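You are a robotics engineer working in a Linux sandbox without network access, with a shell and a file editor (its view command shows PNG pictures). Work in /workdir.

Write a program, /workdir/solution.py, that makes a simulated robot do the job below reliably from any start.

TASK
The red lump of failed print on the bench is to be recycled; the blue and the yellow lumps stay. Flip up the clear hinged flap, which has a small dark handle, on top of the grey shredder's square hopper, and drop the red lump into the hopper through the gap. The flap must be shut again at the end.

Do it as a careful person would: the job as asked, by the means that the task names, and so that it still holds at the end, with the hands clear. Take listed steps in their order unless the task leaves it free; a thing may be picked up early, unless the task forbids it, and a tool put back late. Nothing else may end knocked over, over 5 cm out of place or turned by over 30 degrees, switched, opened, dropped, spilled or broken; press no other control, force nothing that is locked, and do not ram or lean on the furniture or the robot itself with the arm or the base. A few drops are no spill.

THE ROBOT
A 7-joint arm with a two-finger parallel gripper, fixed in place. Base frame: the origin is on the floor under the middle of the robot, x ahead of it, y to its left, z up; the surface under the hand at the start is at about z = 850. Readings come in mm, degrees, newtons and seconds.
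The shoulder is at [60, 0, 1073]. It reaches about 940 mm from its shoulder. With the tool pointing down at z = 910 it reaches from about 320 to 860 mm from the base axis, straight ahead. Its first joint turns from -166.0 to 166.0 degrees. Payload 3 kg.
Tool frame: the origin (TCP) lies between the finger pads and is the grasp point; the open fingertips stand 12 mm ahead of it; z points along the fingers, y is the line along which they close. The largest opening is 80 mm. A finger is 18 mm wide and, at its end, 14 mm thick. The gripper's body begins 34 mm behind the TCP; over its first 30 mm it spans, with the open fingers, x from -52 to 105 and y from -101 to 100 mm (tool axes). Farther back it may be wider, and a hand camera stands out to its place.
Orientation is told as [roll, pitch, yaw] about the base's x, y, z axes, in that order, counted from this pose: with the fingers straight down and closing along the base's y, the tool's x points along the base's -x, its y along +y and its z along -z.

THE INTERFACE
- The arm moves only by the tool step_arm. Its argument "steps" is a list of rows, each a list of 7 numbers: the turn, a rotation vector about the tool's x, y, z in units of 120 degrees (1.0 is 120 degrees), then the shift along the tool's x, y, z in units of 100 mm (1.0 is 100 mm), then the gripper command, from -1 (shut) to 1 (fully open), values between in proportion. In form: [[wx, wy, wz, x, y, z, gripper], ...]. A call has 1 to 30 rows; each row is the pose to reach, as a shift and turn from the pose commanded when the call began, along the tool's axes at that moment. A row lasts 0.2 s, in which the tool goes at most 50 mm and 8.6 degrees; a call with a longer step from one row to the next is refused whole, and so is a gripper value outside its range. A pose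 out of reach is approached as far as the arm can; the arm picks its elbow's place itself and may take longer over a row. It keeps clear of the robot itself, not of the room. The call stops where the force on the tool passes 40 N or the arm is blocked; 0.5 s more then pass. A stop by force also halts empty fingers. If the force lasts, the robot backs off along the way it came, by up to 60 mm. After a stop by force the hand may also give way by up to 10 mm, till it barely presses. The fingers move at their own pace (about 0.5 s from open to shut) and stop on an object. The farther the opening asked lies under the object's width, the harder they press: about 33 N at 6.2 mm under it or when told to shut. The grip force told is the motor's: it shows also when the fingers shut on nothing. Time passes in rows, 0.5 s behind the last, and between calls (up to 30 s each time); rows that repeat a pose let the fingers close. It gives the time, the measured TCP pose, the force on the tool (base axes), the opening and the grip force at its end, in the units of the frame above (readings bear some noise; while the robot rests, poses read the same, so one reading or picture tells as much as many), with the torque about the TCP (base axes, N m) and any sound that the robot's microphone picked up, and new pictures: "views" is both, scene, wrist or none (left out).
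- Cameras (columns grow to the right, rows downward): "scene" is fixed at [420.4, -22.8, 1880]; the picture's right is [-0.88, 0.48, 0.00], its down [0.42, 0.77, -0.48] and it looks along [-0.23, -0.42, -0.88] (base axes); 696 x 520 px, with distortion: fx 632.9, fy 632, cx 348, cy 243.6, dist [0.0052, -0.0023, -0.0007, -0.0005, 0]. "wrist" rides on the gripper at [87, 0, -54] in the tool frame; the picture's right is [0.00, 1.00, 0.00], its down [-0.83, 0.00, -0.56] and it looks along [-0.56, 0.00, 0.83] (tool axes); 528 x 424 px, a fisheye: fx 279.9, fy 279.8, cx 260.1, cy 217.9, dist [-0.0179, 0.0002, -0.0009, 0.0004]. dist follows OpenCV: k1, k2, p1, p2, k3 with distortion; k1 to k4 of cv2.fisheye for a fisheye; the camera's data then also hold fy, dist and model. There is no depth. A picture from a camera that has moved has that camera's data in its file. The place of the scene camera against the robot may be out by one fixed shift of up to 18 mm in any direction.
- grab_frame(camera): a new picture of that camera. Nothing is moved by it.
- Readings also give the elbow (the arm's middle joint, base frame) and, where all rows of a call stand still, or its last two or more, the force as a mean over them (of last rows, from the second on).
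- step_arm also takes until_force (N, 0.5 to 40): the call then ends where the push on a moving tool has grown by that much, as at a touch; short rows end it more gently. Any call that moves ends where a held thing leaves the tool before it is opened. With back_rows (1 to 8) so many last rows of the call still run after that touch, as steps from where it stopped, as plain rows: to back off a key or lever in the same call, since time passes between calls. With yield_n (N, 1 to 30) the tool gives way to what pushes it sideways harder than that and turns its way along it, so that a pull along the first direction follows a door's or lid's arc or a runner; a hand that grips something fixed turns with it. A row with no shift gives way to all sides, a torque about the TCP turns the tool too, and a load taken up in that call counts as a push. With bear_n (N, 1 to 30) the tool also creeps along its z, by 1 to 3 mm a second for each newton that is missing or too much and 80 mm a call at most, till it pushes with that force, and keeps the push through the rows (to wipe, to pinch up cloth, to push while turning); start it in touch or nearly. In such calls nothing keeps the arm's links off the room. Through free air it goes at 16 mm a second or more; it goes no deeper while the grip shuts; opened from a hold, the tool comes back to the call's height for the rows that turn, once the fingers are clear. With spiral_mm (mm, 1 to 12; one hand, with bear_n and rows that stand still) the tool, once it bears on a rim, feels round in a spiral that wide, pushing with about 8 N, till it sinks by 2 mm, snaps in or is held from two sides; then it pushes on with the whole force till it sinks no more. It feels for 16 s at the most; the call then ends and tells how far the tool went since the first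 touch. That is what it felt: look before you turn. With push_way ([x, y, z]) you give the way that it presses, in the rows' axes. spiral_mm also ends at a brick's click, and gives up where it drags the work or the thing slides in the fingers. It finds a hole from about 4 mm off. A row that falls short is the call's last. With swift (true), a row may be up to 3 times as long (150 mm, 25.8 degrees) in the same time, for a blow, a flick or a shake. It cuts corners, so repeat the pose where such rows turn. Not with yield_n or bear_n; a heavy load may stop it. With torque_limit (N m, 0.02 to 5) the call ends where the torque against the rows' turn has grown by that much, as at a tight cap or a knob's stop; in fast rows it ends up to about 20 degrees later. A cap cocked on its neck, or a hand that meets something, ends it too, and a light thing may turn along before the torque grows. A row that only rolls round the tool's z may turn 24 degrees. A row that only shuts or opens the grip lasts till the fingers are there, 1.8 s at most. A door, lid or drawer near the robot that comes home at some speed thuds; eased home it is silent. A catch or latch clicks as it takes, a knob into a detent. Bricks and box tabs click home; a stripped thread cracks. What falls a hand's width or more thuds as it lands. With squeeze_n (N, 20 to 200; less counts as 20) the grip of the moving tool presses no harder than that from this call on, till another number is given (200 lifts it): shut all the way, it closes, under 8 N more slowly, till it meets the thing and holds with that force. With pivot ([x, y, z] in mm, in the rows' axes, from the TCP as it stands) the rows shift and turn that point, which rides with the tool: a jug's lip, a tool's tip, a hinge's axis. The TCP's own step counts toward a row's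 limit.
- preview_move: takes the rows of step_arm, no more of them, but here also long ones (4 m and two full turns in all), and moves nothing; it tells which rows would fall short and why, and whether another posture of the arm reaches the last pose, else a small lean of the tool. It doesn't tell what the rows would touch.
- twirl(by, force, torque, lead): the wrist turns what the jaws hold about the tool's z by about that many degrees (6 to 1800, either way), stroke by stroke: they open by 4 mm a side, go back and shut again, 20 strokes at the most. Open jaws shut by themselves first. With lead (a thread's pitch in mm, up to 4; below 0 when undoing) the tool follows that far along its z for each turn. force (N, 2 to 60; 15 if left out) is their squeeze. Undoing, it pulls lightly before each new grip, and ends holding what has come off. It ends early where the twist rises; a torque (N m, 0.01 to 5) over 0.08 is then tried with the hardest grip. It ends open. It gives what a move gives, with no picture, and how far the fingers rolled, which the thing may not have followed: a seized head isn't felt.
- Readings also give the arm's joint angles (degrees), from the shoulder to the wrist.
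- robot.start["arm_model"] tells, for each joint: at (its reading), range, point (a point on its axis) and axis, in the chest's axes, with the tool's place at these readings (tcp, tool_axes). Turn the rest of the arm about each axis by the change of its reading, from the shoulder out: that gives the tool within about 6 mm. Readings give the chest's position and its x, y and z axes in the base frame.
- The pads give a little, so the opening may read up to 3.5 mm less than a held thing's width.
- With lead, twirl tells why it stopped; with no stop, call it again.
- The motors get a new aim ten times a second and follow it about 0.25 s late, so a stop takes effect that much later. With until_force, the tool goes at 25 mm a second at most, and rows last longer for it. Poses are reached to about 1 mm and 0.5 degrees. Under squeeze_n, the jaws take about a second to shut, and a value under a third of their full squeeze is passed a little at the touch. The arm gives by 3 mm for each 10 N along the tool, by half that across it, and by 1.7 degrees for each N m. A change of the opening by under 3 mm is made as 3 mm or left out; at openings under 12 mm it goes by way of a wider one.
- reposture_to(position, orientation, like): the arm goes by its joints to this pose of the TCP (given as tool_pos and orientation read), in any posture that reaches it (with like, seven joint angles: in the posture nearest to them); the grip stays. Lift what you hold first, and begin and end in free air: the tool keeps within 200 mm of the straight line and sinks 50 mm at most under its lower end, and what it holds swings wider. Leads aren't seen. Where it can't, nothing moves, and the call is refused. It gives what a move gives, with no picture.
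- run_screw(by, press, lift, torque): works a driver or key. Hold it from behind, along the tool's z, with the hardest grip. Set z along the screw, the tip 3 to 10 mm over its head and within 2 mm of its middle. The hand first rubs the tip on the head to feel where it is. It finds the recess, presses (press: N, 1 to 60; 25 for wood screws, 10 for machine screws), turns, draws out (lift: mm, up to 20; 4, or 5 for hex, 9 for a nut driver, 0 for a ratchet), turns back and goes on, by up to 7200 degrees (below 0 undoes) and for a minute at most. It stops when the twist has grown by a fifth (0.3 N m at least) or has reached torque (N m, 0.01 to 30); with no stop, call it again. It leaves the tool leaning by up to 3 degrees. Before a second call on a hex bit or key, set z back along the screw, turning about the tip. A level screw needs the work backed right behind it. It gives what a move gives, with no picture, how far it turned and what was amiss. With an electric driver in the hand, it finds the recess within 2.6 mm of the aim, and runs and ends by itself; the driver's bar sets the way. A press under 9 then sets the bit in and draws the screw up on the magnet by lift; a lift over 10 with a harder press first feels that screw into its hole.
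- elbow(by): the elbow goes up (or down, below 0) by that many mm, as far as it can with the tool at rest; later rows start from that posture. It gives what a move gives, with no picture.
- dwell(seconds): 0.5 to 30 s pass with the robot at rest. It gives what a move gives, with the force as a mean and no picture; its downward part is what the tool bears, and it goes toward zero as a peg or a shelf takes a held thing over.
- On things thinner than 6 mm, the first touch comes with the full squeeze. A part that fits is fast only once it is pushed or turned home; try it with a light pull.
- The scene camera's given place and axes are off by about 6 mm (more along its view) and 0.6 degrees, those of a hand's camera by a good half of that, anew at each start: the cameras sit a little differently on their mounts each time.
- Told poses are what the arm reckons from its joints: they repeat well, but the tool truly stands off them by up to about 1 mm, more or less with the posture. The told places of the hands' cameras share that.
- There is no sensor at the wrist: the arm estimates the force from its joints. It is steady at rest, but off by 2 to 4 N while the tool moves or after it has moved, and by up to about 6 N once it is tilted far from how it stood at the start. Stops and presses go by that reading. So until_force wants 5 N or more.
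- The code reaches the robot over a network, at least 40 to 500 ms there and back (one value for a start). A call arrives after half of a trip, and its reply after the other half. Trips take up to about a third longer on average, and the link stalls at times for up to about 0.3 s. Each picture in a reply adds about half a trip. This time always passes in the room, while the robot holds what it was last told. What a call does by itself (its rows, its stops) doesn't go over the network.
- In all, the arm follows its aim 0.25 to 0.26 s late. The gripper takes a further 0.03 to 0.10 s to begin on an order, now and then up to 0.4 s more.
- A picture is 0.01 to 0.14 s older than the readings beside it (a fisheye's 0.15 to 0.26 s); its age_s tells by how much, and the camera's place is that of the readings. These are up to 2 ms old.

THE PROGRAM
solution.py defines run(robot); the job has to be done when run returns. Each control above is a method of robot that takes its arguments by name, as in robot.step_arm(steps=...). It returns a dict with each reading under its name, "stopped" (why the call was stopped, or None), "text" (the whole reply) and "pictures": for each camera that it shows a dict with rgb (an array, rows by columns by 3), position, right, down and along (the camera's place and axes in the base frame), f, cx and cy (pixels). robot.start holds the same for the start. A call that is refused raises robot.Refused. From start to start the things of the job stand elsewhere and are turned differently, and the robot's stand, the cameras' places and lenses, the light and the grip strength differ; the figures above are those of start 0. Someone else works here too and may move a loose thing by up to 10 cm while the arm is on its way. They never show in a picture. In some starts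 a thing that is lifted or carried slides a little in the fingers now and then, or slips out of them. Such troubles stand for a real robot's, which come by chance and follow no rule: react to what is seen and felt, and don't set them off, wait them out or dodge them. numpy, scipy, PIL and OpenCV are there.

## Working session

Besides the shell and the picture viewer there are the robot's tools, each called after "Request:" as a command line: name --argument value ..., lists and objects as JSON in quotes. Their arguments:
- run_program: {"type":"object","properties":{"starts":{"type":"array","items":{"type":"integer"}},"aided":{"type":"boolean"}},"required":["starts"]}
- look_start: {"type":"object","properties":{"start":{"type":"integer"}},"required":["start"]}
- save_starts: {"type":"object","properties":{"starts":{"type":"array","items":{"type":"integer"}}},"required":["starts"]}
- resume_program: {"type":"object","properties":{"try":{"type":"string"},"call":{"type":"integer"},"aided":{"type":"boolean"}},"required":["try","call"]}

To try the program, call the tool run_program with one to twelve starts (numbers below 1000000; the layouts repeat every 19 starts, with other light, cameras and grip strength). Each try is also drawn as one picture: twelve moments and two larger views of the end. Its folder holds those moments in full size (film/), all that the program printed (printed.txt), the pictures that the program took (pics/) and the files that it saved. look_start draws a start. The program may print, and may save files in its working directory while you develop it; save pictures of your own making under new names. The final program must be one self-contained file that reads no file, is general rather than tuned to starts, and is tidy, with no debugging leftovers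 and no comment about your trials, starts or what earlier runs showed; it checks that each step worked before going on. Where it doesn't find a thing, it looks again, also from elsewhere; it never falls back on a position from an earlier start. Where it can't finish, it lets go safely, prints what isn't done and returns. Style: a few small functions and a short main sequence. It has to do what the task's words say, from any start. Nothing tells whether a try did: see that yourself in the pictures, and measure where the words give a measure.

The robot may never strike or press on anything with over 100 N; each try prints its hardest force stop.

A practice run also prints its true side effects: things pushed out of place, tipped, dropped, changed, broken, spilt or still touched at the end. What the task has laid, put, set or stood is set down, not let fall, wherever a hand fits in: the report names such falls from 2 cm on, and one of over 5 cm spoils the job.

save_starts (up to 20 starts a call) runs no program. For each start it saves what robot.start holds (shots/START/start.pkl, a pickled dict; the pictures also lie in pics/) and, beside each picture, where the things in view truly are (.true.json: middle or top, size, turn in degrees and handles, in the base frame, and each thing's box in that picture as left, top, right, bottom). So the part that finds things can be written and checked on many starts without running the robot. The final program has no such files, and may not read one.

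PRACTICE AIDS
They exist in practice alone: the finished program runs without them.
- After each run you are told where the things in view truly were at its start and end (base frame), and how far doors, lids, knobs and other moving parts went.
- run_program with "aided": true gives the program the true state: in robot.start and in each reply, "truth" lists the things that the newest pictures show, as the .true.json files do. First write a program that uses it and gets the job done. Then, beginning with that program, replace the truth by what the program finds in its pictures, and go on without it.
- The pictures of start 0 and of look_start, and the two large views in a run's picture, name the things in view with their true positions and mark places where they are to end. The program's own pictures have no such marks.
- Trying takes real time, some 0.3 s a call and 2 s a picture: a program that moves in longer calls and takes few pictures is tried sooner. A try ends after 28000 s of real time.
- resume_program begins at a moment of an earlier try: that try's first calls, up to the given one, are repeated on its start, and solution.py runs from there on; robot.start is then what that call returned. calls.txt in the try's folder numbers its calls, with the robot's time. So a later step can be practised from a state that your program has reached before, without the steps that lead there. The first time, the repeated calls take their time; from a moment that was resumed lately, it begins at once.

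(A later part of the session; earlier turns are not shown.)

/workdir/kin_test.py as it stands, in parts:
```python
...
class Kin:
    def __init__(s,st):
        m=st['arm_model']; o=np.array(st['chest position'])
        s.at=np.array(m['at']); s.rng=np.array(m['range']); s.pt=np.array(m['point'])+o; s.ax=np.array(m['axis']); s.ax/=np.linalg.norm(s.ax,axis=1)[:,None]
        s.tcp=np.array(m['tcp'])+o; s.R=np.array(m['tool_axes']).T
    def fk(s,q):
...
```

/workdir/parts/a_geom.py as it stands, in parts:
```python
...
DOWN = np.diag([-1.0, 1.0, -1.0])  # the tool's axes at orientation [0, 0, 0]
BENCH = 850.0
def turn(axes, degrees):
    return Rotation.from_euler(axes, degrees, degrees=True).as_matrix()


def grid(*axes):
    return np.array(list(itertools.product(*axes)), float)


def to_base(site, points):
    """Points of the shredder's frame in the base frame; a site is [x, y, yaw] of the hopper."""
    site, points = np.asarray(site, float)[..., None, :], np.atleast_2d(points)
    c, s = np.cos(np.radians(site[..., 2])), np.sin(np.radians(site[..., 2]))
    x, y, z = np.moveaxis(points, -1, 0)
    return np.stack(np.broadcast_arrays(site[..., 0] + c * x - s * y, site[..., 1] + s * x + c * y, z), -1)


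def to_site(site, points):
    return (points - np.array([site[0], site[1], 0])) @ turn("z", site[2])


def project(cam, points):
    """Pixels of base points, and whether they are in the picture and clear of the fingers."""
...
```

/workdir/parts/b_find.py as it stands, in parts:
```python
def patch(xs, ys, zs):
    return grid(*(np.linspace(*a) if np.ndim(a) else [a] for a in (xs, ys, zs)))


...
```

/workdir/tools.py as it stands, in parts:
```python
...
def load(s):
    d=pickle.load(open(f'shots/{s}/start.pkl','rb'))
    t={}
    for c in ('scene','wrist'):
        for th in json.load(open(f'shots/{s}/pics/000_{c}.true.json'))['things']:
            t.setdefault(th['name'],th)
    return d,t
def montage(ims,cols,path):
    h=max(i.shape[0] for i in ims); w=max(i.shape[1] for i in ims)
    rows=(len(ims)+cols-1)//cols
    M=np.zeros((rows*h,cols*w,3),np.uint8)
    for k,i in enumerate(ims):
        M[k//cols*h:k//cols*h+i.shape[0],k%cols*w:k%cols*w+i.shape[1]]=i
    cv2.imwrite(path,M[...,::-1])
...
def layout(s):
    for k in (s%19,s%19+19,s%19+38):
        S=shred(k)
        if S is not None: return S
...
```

```bash
cd /workdir; cat > parts/c_fit.py <<'E'


X, Y, Z = np.eye(3)
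EDGES = [(patch((-34, 34, 8), -56, 1070), -Z), (patch((-34, 34, 8), -56, 1050), Z),          # yellow label
         (patch(-40, -56, (1054, 1066, 4)), X), (patch(40, -56, (1054, 1066, 4)), -X),
         (patch(-60, (-40, 40, 8), 1089), -X), (patch(60, (-40, 40, 8), 1089), X),           # rim, inside
         (patch((-50, 50, 8), 50, 1087), Y), (patch((-50, 50, 8), -50, 1090), -Y),
         (patch((-180, -114, 6), -80, 1042), Z), (patch((-180, -114, 6), -80, 1018), -Z),    # display
         (patch((-80, 80, 10), -80, 851), -Y), (patch((-185, -110, 6), -80, 852), -Y),       # foot
         (patch(-198, -78, (870, 1040, 8)), -X), (patch(88, (-70, 70, 8), 961), X),
         (patch(88, -78, (865, 950, 6)), X), (patch(-196, (-60, 60, 8), 1066), -X)]


def corrected(cam, mount):
    """The picture with its camera shifted (mm) and turned (degrees) in its own axes."""
    axes = np.array([cam["right"], cam["down"], cam["along"]])
    right, down, along = turn("xyz", mount[3:]).T @ axes
    return {**cam, "position": cam["position"] + mount[:3] @ axes, "right": right, "down": down, "along": along}


def find_edges(cam, site, reach):
    """Points of the shredder's edges, the pixels where the picture shows them, and their normals there."""
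    points = np.vstack([p for p, _ in EDGES])
    ahead = points + np.vstack([[(p[1] - p[0]) / 10] * len(p) for p, _ in EDGES])
    bright = points + np.vstack([[side] * len(p) for p, side in EDGES])
    (pixels, seen), (ahead, _), (bright, _) = (project(cam, to_base(site, p)) for p in (points, ahead, bright))
    normals = (ahead - pixels)[:, ::-1] * [1, -1]
    normals /= np.linalg.norm(normals, axis=1, keepdims=True)
    normals *= np.sign(np.sum(normals * (bright - pixels), 1, keepdims=True))
    steps = np.arange(-reach, reach + 0.1, 0.25)
    lines = pixels[:, None] + steps[:, None] * normals[:, None]
    image = np.sqrt(cv2.GaussianBlur(cam["rgb"][..., 0].astype(np.float32), (0, 0), 0.8) + 4)
    value = lambda at: map_coordinates(image, [at[..., 1], at[..., 0]], order=1, mode="nearest")
    slopes = value(lines + normals[:, None]) - value(lines - normals[:, None])
    best = (slopes * (1 - 0.3 * (steps / reach) ** 2)).argmax(1)
    keep = seen & (slopes.max(1) > 0.7) & (np.abs(steps[best]) < reach)
    return points[keep], lines[np.arange(len(best)), best][keep], normals[keep]


def fit_shredder(cams, site):
    """Fits the site and the hand camera's mount to the edges; also gives the share of edges that agree."""
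    guess = np.r_[site, np.zeros(6)]
    for reach in (16, 12, 8, 6, 4, 3, 3):
        found = [find_edges(corrected(cam, guess[3:]), guess[:3], reach) for cam in cams]

        def misses(p):
            off = [np.sum((project(corrected(cam, p[3:]), to_base(p[:3], points))[0] - pixels) * normals, 1)
                   for cam, (points, pixels, normals) in zip(cams, found)]
            return np.concatenate(off + [p[3:] / [3, 3, 3, 0.3, 0.3, 0.3]] * reach)
        fit = least_squares(misses, guess, loss="cauchy", f_scale=reach / 4, x_scale="jac")
        guess = fit.x
    agreeing = np.sum(np.abs(fit.fun[:-6 * reach]) < 1.2)
    return guess[:3], guess[3:], agreeing / (len(cams) * sum(len(p) for p, _ in EDGES))
E
cat parts/a_geom.py parts/b_find.py parts/c_fit.py > sol_dev.py
cat > t_edges.py <<'E'
from tools import *
import sol_dev as D
np.set_printoptions(suppress=True,precision=1,linewidth=170)
log=pickle.load(open('runs/005_start2/log.pkl','rb'))
idx=(0,2,4,5,10,13,15,3)
cams=[log[i]['pictures']['wrist'] for i in idx]
S=np.array([450,300,-90.])
site,m,q=D.fit_shredder(cams,S); print(site-S,m,q)
L=[]
for c in cams:
    c=D.corrected(c,m); im=cv2.resize((255*(c['rgb']/255.)**.7).astype(np.uint8),None,fx=2,fy=2,interpolation=cv2.INTER_CUBIC)
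    P,px,n=D.find_edges(c,site,4)
    r=np.sum((px-D.project(c,D.to_base(site,P))[0])*n,1)
    out=[]
    for p,_ in D.EDGES:
        k=(np.abs(P[:,None]-p).sum(2)<1e-6).any(1); out.append('%d:%.1f'%(k.sum(),np.median(r[k])) if k.any() else '-')
        for u,v in D.project(c,D.to_base(site,p))[0]: cv2.circle(im,(int(u*2+1),int(v*2+1)),2,(0,255,255),-1)
    for u,v in px: cv2.circle(im,(int(u*2+1),int(v*2+1)),1,(255,0,255),-1)
    print(' '.join('%7s'%o for o in out))
    L.append(im[200:720,340:1040])
montage(L[:6],3,'pics/zoom.png')
E
python3 t_edges.py
```

```text
[ 1.4 -0.7 -0.8] [ 0.3  6.6 -0.2  1.2 -0.1 -0.4] 0.2982456140350877
  8:0.4  8:-1.3  4:-1.6   4:0.7   1:3.8   8:0.5   8:2.4   8:2.2   6:0.0  6:-1.3  10:0.6   1:3.7  5:-1.0   8:0.0  6:-1.6   8:0.3
 8:-0.4   8:0.4  4:-0.4   4:0.4   1:3.2   2:2.5       -  8:-0.4   6:0.9  6:-0.0 10:-1.4       -  6:-0.5   5:0.2  6:-0.1  3:-2.2
  8:0.0  8:-1.0   4:0.5   3:0.3  1:-2.3   3:1.0       -   8:0.7   6:0.4  6:-0.9  10:1.0  2:-2.3  6:-2.9   2:0.1  5:-1.0   3:1.8
  8:0.4  8:-2.0   3:0.0  4:-1.5   2:1.9   2:3.5       -   7:2.5  6:-0.4   6:0.2 10:-0.4  3:-3.2  7:-0.2   2:1.7   6:0.4   1:1.5
      -       -       -       -       -       -       -       -       -       -  9:-0.7  4:-3.6  1:-0.5       -   5:0.0       -
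      -       -       -       -       -       -       -       -   6:0.1  6:-0.4   9:0.5   5:3.5  6:-0.5       -  6:-0.9   5:1.3
      -   1:0.8       -       -       -       -       -       -  6:-1.4   6:1.4  10:0.8       -  8:-0.4   3:0.0  6:-1.0       -
      -       -       -       -       -       -       -       -   6:2.4  6:-2.2  8:-1.5   4:2.7  7:-0.7  2:-0.8  3:-2.5       -
```

View /workdir/pics/zoom.png

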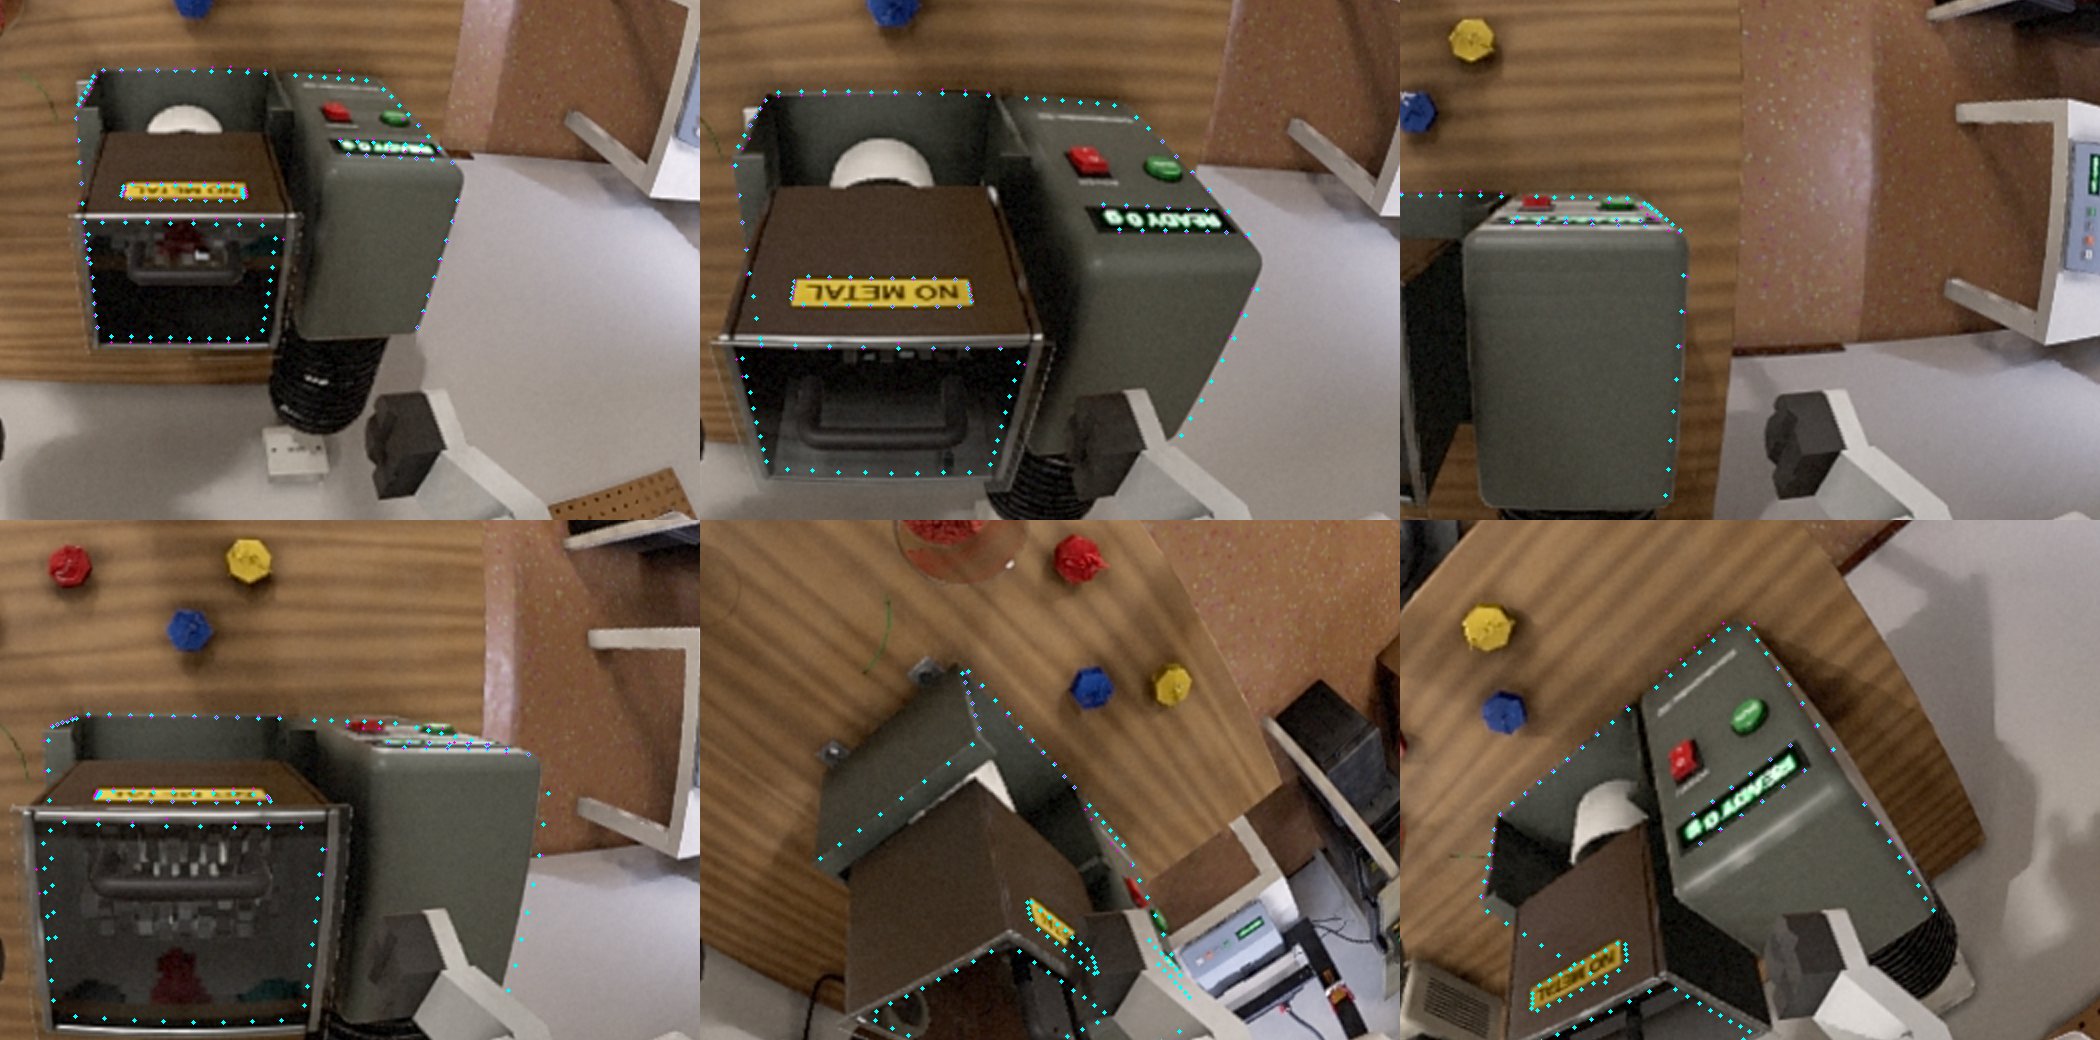

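```bash
cd /workdir; cat > parts/d_model.py <<'E'


PIVOT, HANDLE = np.array([0, 66, 1100.0]), np.array([0, -40, 1131.0])
# Solids are [x from, to, y from, to, z from, to, radius added all round in x and y].
FLAP = np.array([[-70, 70, -61, 62, 1090, 1096, 0], [-31, 31, -40, -40, 1096, 1136, 5]])
MACHINE = np.array([[-88, 88, -80, 80, 850, 857, 0], [-88, -68, -79, 79, 850, 963, 0],
                    [68, 88, -79, 79, 850, 963, 0], [0, 0, 0, 0, 850, 930, 47],
                    [-66, 66, -56, 56, 958, 1020, 0], [-66, -60, -56, 56, 958, 1090, 0],
                    [60, 66, -56, 56, 958, 1090, 0], [-66, 66, -56, -50, 958, 1090, 0],
                    [-66, 66, 50, 56, 958, 1090, 0], [-198, -96, -80, 80, 850, 1070, 0],
                    [-186, -108, -91, -80, 955, 997, 0], [-200, -94, 80, 260, 850, 1045, 0]])
FURNITURE = np.array([[-290, 2000, -270, 400, 0, BENCH, 0], [-2000, 2000, 370, 500, 0, 3000, 0],
                      [-220, 2000, 205, 400, 1380, 1550, 0]])  # bench, wall, shelf


def balls(xs, ys, zs, radius):
    points = patch(xs, ys, zs)
    return np.c_[points, np.full(len(points), radius)]


# Balls [x, y, z, radius] in the tool's frame; a finger's y counts from its pad.
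FINGER = np.vstack([balls((-6, 6, 2), (3, 11, 2), (-5, 8.5, 2), 3), balls((-6, 6, 2), 21, (-32, -23, 2), 5)])
PALM = np.vstack([balls((-12, 12, 2), (-95, 95, 13), -41, 6), balls((-13, 13, 2), (-91, 91, 9), -65, 10),
                  balls((-14, 14, 2), (-86, 86, 7), -96, 14), balls(0, (-66, 90, 2), -120, 18),
                  balls((-20, 20, 2), -70, -128, 20), balls(0, 0, (-150, -130, 2), 45),
                  balls(-49, (-13, 13, 2), (-78, -47, 3), 3), balls((35, 65, 3), 0, -83, 11),
                  balls(94, (-10, 10, 2), -52, 4), balls(104, (-10, 10, 2), -67, 4), balls(89, 0, -67, 16)])


def flap_turn(angle):
    return turn("x", -np.asarray(angle, float).reshape(-1, 1)).reshape(*np.shape(angle), 3, 3)


def handle_at(angle):
    return PIVOT + flap_turn(angle) @ (HANDLE - PIVOT)


def distance(points, solids):
    nearest = np.inf
    for solid in solids:
        x, y, z = (np.maximum(np.maximum(solid[2 * i] - points[..., i], points[..., i] - solid[2 * i + 1]), 0)
                   for i in range(3))
        nearest = np.minimum(nearest, np.hypot(np.maximum(np.hypot(x, y) - solid[6], 0), z))
    return nearest


class Room:
    """What the arm has to keep clear of, in the shredder's frame."""

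    def __init__(self, site):
        self.site, self.flap, self.loose = site, 0.0, []

    def space(self, centres, radii, flap=None):
        """The least free space round each set of balls."""
        column, pole = to_site(self.site, np.array([[60, 0, 0], [-160, 175, 0]]))[:, [0, 0, 1, 1]]
        solids = [*MACHINE, *FURNITURE, *self.loose, [*column, 0, 1130, 100], [*pole, 0, 3000, 40]]
        as_shut = (centres - PIVOT) @ flap_turn(self.flap if flap is None else flap) + PIVOT
        return (np.minimum(distance(centres, solids), distance(as_shut, FLAP)) - radii).min(-1)

    def hand_space(self, places, axes, gap, flap=None):
        """The free space round the fingers and round the rest of the hand, at poses in this frame."""
        finger = FINGER + [0, gap / 2, 0, 0]
        return [self.space(places[..., None, :] + part[:, :3] @ np.swapaxes(axes, -1, -2), part[:, 3], flap)
                for part in (np.vstack([finger, finger * [1, -1, 1, 1]]), PALM)]


class Arm:
    """The arm's kinematics in the base frame, for many postures at once."""

    def __init__(self, start):
        model = {name: np.array(value, float) for name, value in start["arm_model"].items()}
        self.zero, self.limits = model["at"], model["range"]
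        self.limits[3, 0] = 38  # short of the stretched elbow
        self.points, self.tcp = model["point"] + start["chest position"], model["tcp"] + start["chest position"]
        self.spins = model["axis"] / np.linalg.norm(model["axis"], axis=1, keepdims=True)
        self.tool = Rotation.from_matrix(model["tool_axes"].T).as_matrix()

    def joints(self, q):
        """The tool's place and axes, and a point on each joint with the joint's axis."""
        axes, shift, points, spins = np.tile(np.eye(3), (len(q), 1, 1)), 0, [], []
        for j in range(7):
            points.append(axes @ self.points[j] + shift)
            spins.append(axes @ self.spins[j])
            axes = axes @ Rotation.from_rotvec(np.outer(q[:, j] - self.zero[j], self.spins[j]), degrees=True).as_matrix()
            shift = points[j] - axes @ self.points[j]
        return axes @ self.tcp + shift, axes @ self.tool, np.stack(points, 1), np.stack(spins, 1)

    def solve(self, q, places, axes, rounds):
        """The postures that reach the poses by the least motion from q, and whether they do."""
        for _ in range(rounds):
            at, facing, points, spins = self.joints(q)
            miss = np.c_[(places - at) / 500, Rotation.from_matrix(axes @ facing.swapaxes(1, 2)).as_rotvec()]
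            rates = np.concatenate([np.cross(spins, at[:, None] - points) / 500, spins], 2)
            step = (rates @ np.linalg.solve(rates.swapaxes(1, 2) @ rates + 1e-4 * np.eye(6), miss[..., None]))[..., 0]
            step /= np.maximum(1, np.abs(step).max(1, keepdims=True) / 0.35)
            q = np.clip(q + np.degrees(step), self.limits[:, 0] + 3, self.limits[:, 1] - 3)
        return q, np.abs(miss).max(1) < 0.002

    def space(self, q, room, flap=None):
        """The free space round the links from the elbow to the wrist."""
        at, facing, points, spins = self.joints(q)
        elbow, wrist, fore, side = points[:, 3], points[:, 5], spins[:, 4], spins[:, 5]
        head = at - 207 * facing[..., 2]
        parts = [(elbow + 55 * spins[:, 3], 65), (elbow - 55 * spins[:, 3], 65), (wrist - 290 * fore, 62),
                 (wrist - 220 * fore, 60), (wrist - 150 * fore + 70 * side, 42), (wrist - 80 * fore + 82 * side, 40),
                 (wrist + 80 * side, 52), (wrist, 58), ((wrist + head) / 2, 52), (head + 15 * facing[..., 2], 50),
                 (head - 40 * facing[..., 2], 52)]
        centres = to_site(room.site, np.stack([centre for centre, _ in parts], 1))
        return room.space(centres, np.array([radius for _, radius in parts]), flap)
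E
cat > parts/e_plan.py <<'E'


class Unfinished(Exception):
    """A step can't be done; the text says why."""


def risk(space, least, scale):
    return np.where(space < least, np.inf, 4 * np.exp(-np.maximum(space, 0) / scale))


def plan(arm, room, now, paths, axes, costs, gap, flaps=None):
    """Picks the best of several tool paths (shredder's frame, each with fixed axes).

    Gives its index and the posture to begin it in.
    """
    flaps = np.full(paths.shape[:2], room.flap) if flaps is None else flaps
    fingers, palm = room.hand_space(paths, axes[:, None], gap, flaps)
    costs = costs + risk(fingers.min(1), 1, 3) + risk(palm.min(1), 2, 8)
    places, facings = to_base(room.site, paths), turn("z", room.site[2]) @ axes
    bearing = np.degrees(np.arctan2(*(places[0, 0] - arm.points[0])[1::-1]))
    seeds = np.array([now] + [[bearing + swivel, -15, -swivel, 110, 0, 80, roll]
                              for swivel, roll in grid(range(-60, 61, 30), (-150, -45, 60))])
    best = np.inf, None, None
    for batch in np.array_split(np.argsort(costs), len(costs) // 40 + 1):
        if costs[batch[0]] >= best[0]:
            break
        which = np.repeat(batch, len(seeds))
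        first, ok = arm.solve(np.tile(seeds, (len(batch), 1)), places[which, 0], facings[which], 30)
        q, space, slack = first, np.inf, np.inf
        for step in range(paths.shape[1]):
            q, reached = arm.solve(q, places[which, step], facings[which], 4)
            ok &= reached
            space = np.minimum(space, arm.space(q, room, flaps[which, step]))
            slack = np.minimum(slack, np.abs(q[..., None] - arm.limits).min((1, 2)))
        total = (costs[which] + risk(space, 8, 15) + risk(slack, 3.5, 5) + np.abs(first - now).sum(1) / 400
                 + (first[:, 2] / 110) ** 2 + np.where(ok, 0, np.inf))
        if total.min() < best[0]:
            best = total.min(), which[total.argmin()], first[total.argmin()]
    if best[1] is None:
        raise Unfinished("the arm has no free way to the next pose")
    return best[1:]


def lifted(arm, room, q):
    """A posture, and others like it with the tool higher up or in front of the shredder."""
    at, facing, _, _ = arm.joints(q[None])
    x, y, z = to_site(room.site, at[0])
    spots = grid({x, np.clip(x, -100, 100)}, (y, -160, -220), {max(z, level) for level in (0, 1030, 1180, 1300)})
    postures, ok = arm.solve(np.tile(q, (len(spots), 1)), to_base(room.site, spots), facing, 20)
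    return [q, *postures[ok]]


def route(arm, room, start, goal, gap, carrying):
    """The postures to pass on a short free way between two postures; a load stays over the bench."""
    def stations(way, count):
        return np.vstack([np.linspace(a, b, count) for a, b in zip(way, way[1:])])

    def length(way):
        at = to_site(room.site, arm.joints(stations(way, 6))[0])
        overhang = np.maximum(-180 - at[:, :2], 0).sum(1) * (at[:, 2] - BENCH) / 150
        return np.linalg.norm(np.diff(way, axis=0), axis=1).sum() + carrying * 3 * overhang.mean()

    def space(q):
        at, facing, _, _ = arm.joints(q)
        hand = room.hand_space(to_site(room.site, at), turn("z", -room.site[2]) @ facing, gap)
        return np.min([*hand, arm.space(q, room)], 0)

    ends = np.array([start, goal])
    end_space = space(ends)
    ways = sorted(([start, a, b, goal] for a in lifted(arm, room, start) for b in lifted(arm, room, goal)), key=length)
    for way in ways:
        q = stations(way, 24)
        wanted = np.minimum(30, (0.7 * end_space + 0.4 * np.linalg.norm(q[:, None] - ends, axis=2)).min(1))
        if np.all(space(q) >= wanted):
            return way[1:]
    raise Unfinished("the arm has no free way to the next pose")


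def tool_axes(heading, lean, side_lean=0):
    """Tool axes in the shredder's frame.

    At heading 0 the camera is on the near side; lean tips the hand toward the camera, side_lean along the fingers' line.
    """
    angles = np.stack(np.broadcast_arrays(heading + 90, -lean, side_lean), -1)
    return turn("ZYX", angles) @ DOWN


def view_options(target, span, headings, leans):
    """Tool poses from which the hand camera sees a point from this far, clear of the fingers."""
    heading, lean = grid(headings, leans).T
    axes = tool_axes(heading, lean)
    paths = target - axes @ (np.array([87, 0, -54]) + span * np.array([-0.375, 0, 0.927]))
    return paths[:, None], axes, np.abs(heading - headings[0]) / 20 + np.abs(lean - leans[0]) / 10


def flap_options():
    """Ways to take the handle, swing the flap up with the tool's axes fixed, and draw back."""
    angle, side, lean, back = grid(range(55, 91, 5), (-90, 90), range(-30, 31, 10), range(-35, 11, 5)).T
    axes = flap_turn(back) @ tool_axes(side, lean)
    flaps = angle[:, None] * np.r_[0, 0, np.linspace(0, 1, 8), 1, 1]
    paths = handle_at(flaps) - np.r_[55, 25, np.full(8, 2), 20, 45][:, None] * axes[:, None, :, 2]
    return paths, axes, (90 - angle) / 5 + np.abs(lean) / 30, flaps


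def grasp_options(lump):
    """Ways down to a lump on the bench: along the fingers or plumb, upright or leaning away from neighbours."""
    heading, lean, plumb, shy = grid(range(0, 360, 10), (-30, -20, -10, 0, 10, 15, 20, 25, 29, 32), (0, 1), (0, 4)).T
    axes = tool_axes(heading, lean)
    grips = np.array([*lump, BENCH + 17]) + (shy * np.sign(lean))[:, None] * axes[..., 0] * [1, 1, 0]
    up = np.where(plumb[:, None], Z, -axes[..., 2])
    paths = grips[:, None] + np.array([80, 55, 30, 15, 0])[:, None] * up[:, None]
    overhang = np.maximum(-235 - paths[:, 0, :2], 0).sum(1)
    return paths, axes, np.abs(lean) / 25 + shy / 4 + plumb / 20 + overhang / 30


def drop_options():
    """Ways to bring the lump down into the hopper's mouth, the lower the better."""
    heading, lean, y, z = grid((-20, 0, 20, 160, 180, 200), range(-40, 41, 5), (-20, -10, 0), range(1064, 1113, 6)).T
    axes = tool_axes(heading, lean)
    paths = np.c_[0 * y, y, z][:, None] - np.array([110, 80, 50, 25, 0])[:, None] * axes[:, None, :, 2]
    return paths, axes, (z - 1064) / 12 + np.abs(lean) / 40 + np.abs(y) / 40
E
cat parts/a_geom.py parts/b_find.py parts/c_fit.py parts/d_model.py parts/e_plan.py > sol_dev.py
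cat > t_plan.py <<'E'
from tools import *
import sol_dev as D, time, sys
np.set_printoptions(suppress=True,precision=0,linewidth=200)
def desc(R): 
    return np.r_[np.degrees(np.arctan2(R[0,0],-R[1,0])),np.degrees(np.arcsin(-R[:2,2]))]
for s in map(int,sys.argv[1:]):
    d,t=load(s); S=layout(s); arm=D.Arm(d); room=D.Room(S); q=np.array(d['joint angles'])
    lump=D.to_site(S,np.array(t['failed print']['centre']))
    room.loose=[[190,190,-160,-160,850,937,42],[430,430,-170,-170,850,932,38]]
    print('== start',s,S,lump)
    def do(name,paths,axes,costs,gap,flaps=None,carry=False,end=0):
        global q
        t0=time.time()
        try:
            i,g=D.plan(arm,room,q,paths,axes,costs,gap,flaps); t1=time.time()
            w=D.route(arm,room,q,g,gap,carry)
        except D.Unfinished as e: print(name,'FAIL',e); return
        f=None if flaps is None else flaps[i]
        sp=[a.min() for a in room.hand_space(paths[i],axes[i],gap,f)]
        q=g;sa=1e9
        for k,p in enumerate(list(paths[i])+(list(paths[i][::-1]) if flaps is None else [])):
            q=arm.solve(q[None],D.to_base(S,p),D.turn('z',S[2])@axes[i],5)[0][0]; sa=min(sa,arm.space(q[None],room,None if f is None else f[k])[0])
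        print('  %-5s'%name,desc(axes[i]),paths[i][-1],'' if f is None else f[-1],g,'q4end %.0f'%q[3],'space',np.array(sp+[sa]),'via',*[D.to_site(S,p) for p in arm.joints(np.array(w[:2]))[0]],'%.1f %.1f'%(t1-t0,time.time()-t1))
        if f is not None: room.flap=f[-1]
        return i,g
    T=np.array([-20,-56,1040.])
    do('v1',*D.view_options(T,340,(0,-15,15),(8,18,28)),80)
    do('v2',*D.view_options(T,290,(50,40,30),(8,18,28)),80)
    do('v3',*D.view_options(T,290,(-50,-40,-30),(8,18,28)),80)
    p,a,c,f=D.flap_options(); do('flap',p,a,c,22,f); qo=q.copy()
    do('grasp',*D.grasp_options(lump[:2]),54)
    do('drop',*D.drop_options(),48,carry=True)
    try: D.route(arm,room,q,qo,22,False)
    except D.Unfinished: print('BACK FAIL')
E
python3 t_plan.py 0 5 12 15
```

```text
== start 0 [ 250. -450.  180.] [-261. -163.  863.]
  v1    [-0. -0. -8.] [ -20. -132. 1293.]  [-80. -36.  17. 120.   7.  87.  25.] q4end 120 space [167. 209.  83.] via [ 247.   -4. 1358.] [ -20. -132. 1293.] 0.0 0.1
  v2    [50.  6. -5.] [  19.  -89. 1250.]  [-83. -34.  12. 126.  11.  81. -34.] q4end 126 space [104. 150.  85.] via [ -20. -132. 1293.] [  19.  -89. 1250.] 0.0 0.1
  v3    [-50.  -6.  -5.] [ -59.  -89. 1250.]  [-73. -23.  17. 115.  -1.  85.  83.] q4end 115 space [113. 156. 131.] via [  19.  -89. 1250.] [ -59.  -89. 1250.] 0.0 0.0
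flap FAIL the arm has no free way to the next pose
  grasp [-20.  -0.  -0.] [-261. -163.  867.]  [-43.   8.  10. 129.  -2.  44.  79.] q4end 129 space [ 6. 51. 54.] via [ -59.  -89. 1250.] [-261. -163. 1030.] 0.4 0.1
  drop  [-0. -0. -0.] [   0.    0. 1112.]  [-58. -13.  -8. 111.  -2.  82.  24.] q4end 111 space [  4.  23. 122.] via [-100. -220. 1180.] [  -0.    0. 1222.] 0.8 0.4
== start 5 [177. 742. -45.] [ -83. -104.  863.]
  v1    [-0. -0. -8.] [ -20. -132. 1293.]  [ 67.  25.  36.  57. -21.  97.  52.] q4end 57 space [167. 209.  92.] via [ 110. -480. 1309.] [ -20. -132. 1293.] 0.0 0.0
  v2    [50.  6. -5.] [  19.  -89. 1250.]  [59. 19. 31. 72. -9. 84. -6.] q4end 72 space [104. 150. 110.] via [ -20. -132. 1293.] [  19.  -89. 1250.] 0.0 0.1
  v3    [-30.  -9. -16.] [ -64. -131. 1238.]  [ 83.  29.  22.  57. -29.  94.  85.] q4end 57 space [125. 165.  61.] via [  19.  -89. 1250.] [ -64. -131. 1238.] 0.0 0.0
flap FAIL the arm has no free way to the next pose
  grasp [ -0.  -0. -32.] [ -83. -104.  867.]  [ 82.  30.  17. 104. -57.  40.  93.] q4end 104 space [ 4.  4. 72.] via [ -64. -131. 1238.] [ -83. -160. 1030.] 0.4 0.1
  drop  [ -0.  -0. -10.] [   0.    0. 1112.]  [82. 35.  3. 48. -8. 89. 39.] q4end 48 space [  4.  16. 104.] via [ -83. -146. 1180.] [   0.  -19. 1220.] 1.0 0.1
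== start 12 [601. 460. -45.] [-255.  -86.  863.]
  v1    [-0. -0. -8.] [ -20. -132. 1293.]  [38. -1.  3. 88.  1. 84. -4.] q4end 88 space [167. 209. 152.] via [ -77. -331. 1331.] [ -20. -132. 1293.] 0.0 0.0
  v2    [50.  6. -5.] [  19.  -89. 1250.]  [ 34.  10.   2.  81.   7.  85. -59.] q4end 81 space [104. 150. 179.] via [ -20. -132. 1293.] [  19.  -89. 1250.] 0.0 0.0
  v3    [-50.  -6.  -5.] [ -59.  -89. 1250.]  [46.  8.  2. 83. -7. 84. 53.] q4end 83 space [113. 156. 165.] via [  19.  -89. 1250.] [ -59.  -89. 1250.] 0.0 0.0
flap FAIL the arm has no free way to the next pose
  grasp [-30.  -7. -13.] [-255.  -86.  867.]  [ 63.  22.   1. 111. -19.  39.  63.] q4end 111 space [ 4. 23. 45.] via [ -59.  -89. 1250.] [-255. -160. 1180.] 0.5 0.1
  drop  [-0. -0. -5.] [   0.    0. 1112.]  [39. 27.  1. 60. -0. 88. -5.] q4end 60 space [  4.  19. 118.] via [-255. -160. 1030.] [   0. -160. 1300.] 0.8 0.6
== start 15 [ 530. -106. -135.] [  20. -102.  863.]
  v1    [-0. -0. -8.] [ -20. -132. 1293.]  [  2. -32.   1. 118.  -5.  88.  48.] q4end 118 space [167. 209.  68.] via [  78.  -22. 1313.] [ -20. -132. 1293.] 0.0 0.0
  v2    [50.  6. -5.] [  19.  -89. 1250.]  [  3. -34.  -9. 127.  -4.  79.  -9.] q4end 127 space [104. 150.  75.] via [ -20. -132. 1293.] [  19.  -89. 1250.] 0.0 0.1
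  v3    [-50.  -6.  -5.] [ -59.  -89. 1250.]  [ -4. -19.   6. 113.  -6.  87.  97.] q4end 113 space [113. 156. 117.] via [  19.  -89. 1250.] [ -59.  -89. 1250.] 0.0 0.1
flap FAIL the arm has no free way to the next pose
  grasp [ -0.  -0. -15.] [  20. -102.  867.]  [ 11. -23. -18. 165. -35.  29.  69.] q4end 165 space [ 4. 16. 46.] via [ -59. -160. 1250.] [  20. -160. 1030.] 0.5 0.2
  drop  [-0. -0. -0.] [   0.    0. 1112.]  [ 10. -15. -19. 112.  -5.  82.  37.] q4end 112 space [  4.  23. 122.] via [  20. -160. 1030.] [  -0. -160. 1222.] 0.8 0.2
```

```bash
cd /workdir; python3 - <<'E'
s=open('parts/d_model.py').read()
s=s.replace("""FLAP = np.array([[-70, 70, -61, 62, 1090, 1096, 0], [-31, 31, -40, -40, 1096, 1136, 5]])""",
"""FLAP = np.array([[-70, 70, -61, 62, 1090, 1096, 0], [-31, 31, -40, -40, 1127, 1135, 4.5],
                 [-31, -31, -40, -40, 1096, 1135, 5], [31, 31, -40, -40, 1096, 1135, 5]])""")
open('parts/d_model.py','w').write(s)
E
cat parts/a_geom.py parts/b_find.py parts/c_fit.py parts/d_model.py parts/e_plan.py > sol_dev.py
python3 t_plan.py $(seq 0 18) | grep -v '  v[123] ' | sed 's/via.*//' 
```

```text
== start 0 [ 250. -450.  180.] [-261. -163.  863.]
  flap  [90. -0.  5.] [   0.   92. 1253.] 85.0 [-75. -16.   8. 118.   4.  83. -68.] q4end 82 space [ 6. 13. 40.] 
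  grasp [100.  -0.  -0.] [-261. -163.  867.]  [-42.   7.  10. 129.  -2.  44. -41.] q4end 129 space [ 6. 36. 54.] 
  drop  [ -0.  -0. -10.] [  -0.  -10. 1076.]  [-69. -23.   4. 129.  -3.  66.  26.] q4end 129 space [12. 18. 47.] 
== start 1 [500. 300. -90.] [  43. -192.  863.]
  flap  [90. -0.  5.] [   0.   92. 1253.] 85.0 [ 37.  -8.  -2. 110.   3.  82. -55.] q4end 71 space [ 6. 13. 40.] 
  grasp [140.  -0.  -0.] [  43. -192.  867.]  [ 45. -22.   1. 162.   1.  40. -95.] q4end 162 space [ 6. 26. 86.] 
  drop  [ -0.  -0. -10.] [  -0.  -10. 1076.]  [ 35. -14.   3. 120.  -6.  67.  40.] q4end 120 space [12. 18. 47.] 
== start 2 [450. 300. -90.] [  92. -207.  863.]
  flap  [90. -0.  5.] [   0.   92. 1253.] 85.0 [ 30. -15.   8. 117.   5.  82. -53.] q4end 84 space [ 6. 13. 40.] 
  grasp [ 80. -29.   5.] [  92. -207.  867.]  [ 56. -11.   3. 151. -11.  69. -15.] q4end 151 space [ 4. 21. 69.] 
  drop  [ -0.  -0. -10.] [  -0.  -10. 1076.]  [ 51. -21.  -8. 126. -10.  68.  47.] q4end 126 space [12. 18. 47.] 
== start 3 [350. 600.   0.] [ 282. -196.  863.]
  flap  [-90.  -0. -10.] [   0.   51. 1255.] 70.0 [57.  5.  4. 98.  5. 69. 60.] q4end 54 space [  6.  23. 128.] 
  grasp [30. -0. -0.] [ 282. -196.  867.]  [ 35.  34.  -0.  89.   0.  58. -85.] q4end 89 space [ 6. 11. 85.] 
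  drop  [ -0.  -0. -20.] [  -0.  -10. 1076.]  [ 58.   1.   2. 107.  12.  55. -35.] q4end 107 space [11. 14. 48.] 
== start 4 [ 530. -177. -135.] [ 283. -195.  863.]
  flap  [90. -0.  5.] [   0.   92. 1253.] 85.0 [ -6. -14. -12. 116.  -1.  82. -63.] q4end 78 space [ 6. 13. 40.] 
  grasp [-60.  26.  14.] [ 283. -195.  867.]  [-58. -23. -14. 160.  13.  67.  28.] q4end 160 space [ 4. 23. 56.] 
  drop  [ -0.  -0. -10.] [  -0.  -10. 1076.]  [-21. -21.   3. 126.  -4.  66.  28.] q4end 126 space [12. 18. 47.] 
== start 5 [177. 742. -45.] [ -83. -104.  863.]
  flap  [ 93.  10. -20.] [   8.   25. 1249.] 60.0 [ 81.  12.   3.  93.  -6.  53. -50.] q4end 58 space [ 6. 20. 80.] 
  grasp [ -0.  -0. -32.] [ -83. -104.  867.]  [ 94.  31.  -1.  99. -43.  35.  81.] q4end 99 space [ 4.  4. 53.] 
  drop  [ -0.  -0. -25.] [  -0.  -20. 1076.]  [ 82.  14.   6.  91. -22.  58.  52.] q4end 91 space [10. 12. 55.] 
== start 6 [450. 300. -90.] [  79. -174.  863.]
  flap  [90. -0.  5.] [   0.   92. 1253.] 85.0 [ 41. -15.  -2. 117.   3.  82. -51.] q4end 84 space [ 6. 13. 40.] 
  grasp [110. -28. -10.] [  79. -174.  867.]  [ 60. -13.   3. 154. -24.  62. -32.] q4end 154 space [ 4. 22. 84.] 
  drop  [ -0.  -0. -10.] [  -0.  -10. 1076.]  [ 40. -21.   2. 126.  -7.  68.  44.] q4end 126 space [12. 18. 47.] 
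== start 7 [500. 550. -90.] [  84. -173.  863.]
  flap  [87. 30.  4.] [  22.   82. 1249.] 80.0 [ 50.   7.  -3. 101.  29.  56. -55.] q4end 62 space [ 5. 15. 53.] 
  grasp [140.  -0.  -0.] [  84. -173.  867.]  [ 62.   8.  -2. 129.   0.  44. -80.] q4end 129 space [ 6. 13. 68.] 
  drop  [ -0.  -0. -15.] [  -0.  -10. 1076.]  [ 67.  17. -12.  82.  -9.  72.  58.] q4end 82 space [11. 16. 51.] 
== start 8 [450. 300. -90.] [  50. -175.  863.]
  flap  [90. -0.  5.] [   0.   92. 1253.] 85.0 [ 30. -15.   8. 117.   5.  82. -53.] q4end 84 space [ 6. 13. 40.] 
  grasp [110. -19.  -7.] [  50. -175.  867.]  [ 48. -16.  12. 156. -15.  54. -40.] q4end 156 space [ 4. 26. 91.] 
  drop  [ -0.  -0. -10.] [  -0.  -10. 1076.]  [ 38. -21.   4. 126.  -6.  67.  43.] q4end 126 space [12. 18. 47.] 
== start 9 [500. 250. -90.] [ -51. -243.  863.]
  flap  [90. -0.  5.] [   0.   92. 1253.] 85.0 [ 44. -13. -12. 115.   0.  82. -58.] q4end 78 space [ 6. 13. 40.] 
  grasp [120.  -0.  -0.] [ -51. -243.  867.]  [ 50. -21.   8. 161.   5.  40. -66.] q4end 161 space [  6.  52. 109.] 
  drop  [ -0.  -0. -10.] [  -0.  -10. 1076.]  [ 28. -20.   4. 125.  -4.  66.  34.] q4end 125 space [12. 18. 47.] 
== start 10 [106. 672.  45.] [ 116. -222.  863.]
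  flap  [ 92. -20.   5.] [ -15.   82. 1252.] 80.0 [  75.    7.   15.   98.  -21.   66. -129.] q4end 54 space [ 6. 20. 51.] 
  grasp [-10.  -0.  -0.] [ 116. -222.  867.]  [ 63.  27.   2. 100.  -1.  53. -60.] q4end 100 space [ 6.  9. 70.] 
  drop  [ -0.  -0. -20.] [   0.    0. 1076.]  [ 67.   9.  14.  96.  16.  65. -60.] q4end 96 space [11. 14. 55.] 
== start 11 [450. 300. -90.] [  63. -154.  863.]
  flap  [90. -0.  5.] [   0.   92. 1253.] 85.0 [ 41. -15.  -2. 117.   3.  82. -51.] q4end 84 space [ 6. 13. 40.] 
  grasp [130.  -8.  -6.] [  63. -154.  867.]  [ 55. -24.  -5. 164. -17.  44. -66.] q4end 164 space [ 5. 20. 67.] 
  drop  [ -0.  -0. -10.] [  -0.  -10. 1076.]  [ 51. -21.  -8. 126. -10.  68.  47.] q4end 126 space [12. 18. 47.] 
== start 12 [601. 460. -45.] [-255.  -86.  863.]
  flap  [-90.  -0. -15.] [   0.   38. 1253.] 65.0 [42.  8. -3. 96.  2. 61. 84.] q4end 49 space [  6.  23. 133.] 
  grasp [-40. -10. -11.] [-255.  -86.  867.]  [ 63.  23.   2. 109. -20.  43.  74.] q4end 109 space [ 4. 21. 49.] 
  drop  [ -0.  -0. -20.] [  -0.  -20. 1076.]  [ 40.   5.  -1. 103.   2.  53.  -7.] q4end 103 space [11. 14. 50.] 
== start 13 [450. 300. -90.] [  41. -253.  863.]
  flap  [90. -0.  5.] [   0.   92. 1253.] 85.0 [ 41. -15.  -2. 117.   3.  82. -51.] q4end 84 space [ 6. 13. 40.] 
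  grasp [ 50. -15.  13.] [  41. -253.  867.]  [ 52. -16.   8. 155.   6.  61.   5.] q4end 155 space [ 4. 41. 89.] 
  drop  [ -0.  -0. -10.] [  -0.  -10. 1076.]  [ 34. -21.   7. 126.  -4.  67.  42.] q4end 126 space [12. 18. 47.] 
== start 14 [450. 250. -90.] [-145. -151.  863.]
  flap  [90. -0.  5.] [   0.   92. 1253.] 85.0 [ 51. -21. -15. 122.  -2.  82. -52.] q4end 90 space [ 6. 13. 40.] 
  grasp [ -0.  -0. -10.] [-145. -151.  867.]  [ 54.  -6.   8. 148. -14.  34.  73.] q4end 148 space [ 5. 22. 54.] 
  drop  [-20.  -3.  -9.] [  -0.  -10. 1076.]  [ 42. -24.  -3. 129. -10.  71.  62.] q4end 129 space [11. 18. 45.] 
== start 15 [ 530. -106. -135.] [  20. -102.  863.]
  flap  [90. -0.  5.] [   0.   92. 1253.] 85.0 [-10. -17.  -2. 119.   2.  82. -57.] q4end 85 space [ 6. 13. 40.] 
  grasp [ -0.  -0. -15.] [  20. -102.  867.]  [  7. -22. -14. 166. -32.  28.  67.] q4end 166 space [ 4. 16. 46.] 
  drop  [-20.  -3.  -9.] [  -0.  -10. 1076.]  [  9. -22. -14. 126. -15.  71.  65.] q4end 126 space [11. 18. 45.] 
== start 16 [700. 250. -90.] [-210. -130.  863.]
  flap  [-88.  10. -10.] [   8.   51. 1254.] 70.0 [ 29.   6.  -9.  98.   8.  63. 107.] q4end 52 space [  6.  20. 129.] 
  grasp [-20.  -7. -19.] [-210. -130.  867.]  [ 49.  27.  -2. 103. -26.  45.  85.] q4end 103 space [ 4. 19. 67.] 
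  drop  [ -0.  -0. -20.] [  -0.  -10. 1076.]  [ 29.   4.  -5. 103. -10.  55.  29.] q4end 103 space [11. 14. 48.] 
== start 17 [318. 530.  45.] [ 172. -237.  863.]
  flap  [-90.  -0.  -0.] [   0.   78. 1255.] 80.0 [50.  3. 11. 98. -1. 79. 16.] q4end 74 space [ 6. 19. 45.] 
  grasp [180.  -0. -30.] [ 172. -237.  867.]  [34. 44.  0. 73. 31. 72. 67.] q4end 73 space [  4.  17. 113.] 
  drop  [ -0.  -0. -20.] [   0.    0. 1076.]  [ 49.   0.   5. 104.  21.  73. -86.] q4end 104 space [11. 14. 31.] 
== start 18 [350. 500.   0.] [ 270. -187.  863.]
  flap  [-90.  -0.  -0.] [   0.   78. 1255.] 80.0 [ 56.  -4.   2. 106.   0.  78.  58.] q4end 65 space [ 6. 19. 75.] 
  grasp [-60.  26.  14.] [ 270. -187.  867.]  [29. 45.  1. 67. -1. 98. -0.] q4end 67 space [ 4. 18. 61.] 
  drop  [ -0.  -0. -10.] [  -0.  -10. 1076.]  [ 50.  -7.   6. 112.   7.  67. -36.] q4end 112 space [12. 17. 38.] 
```

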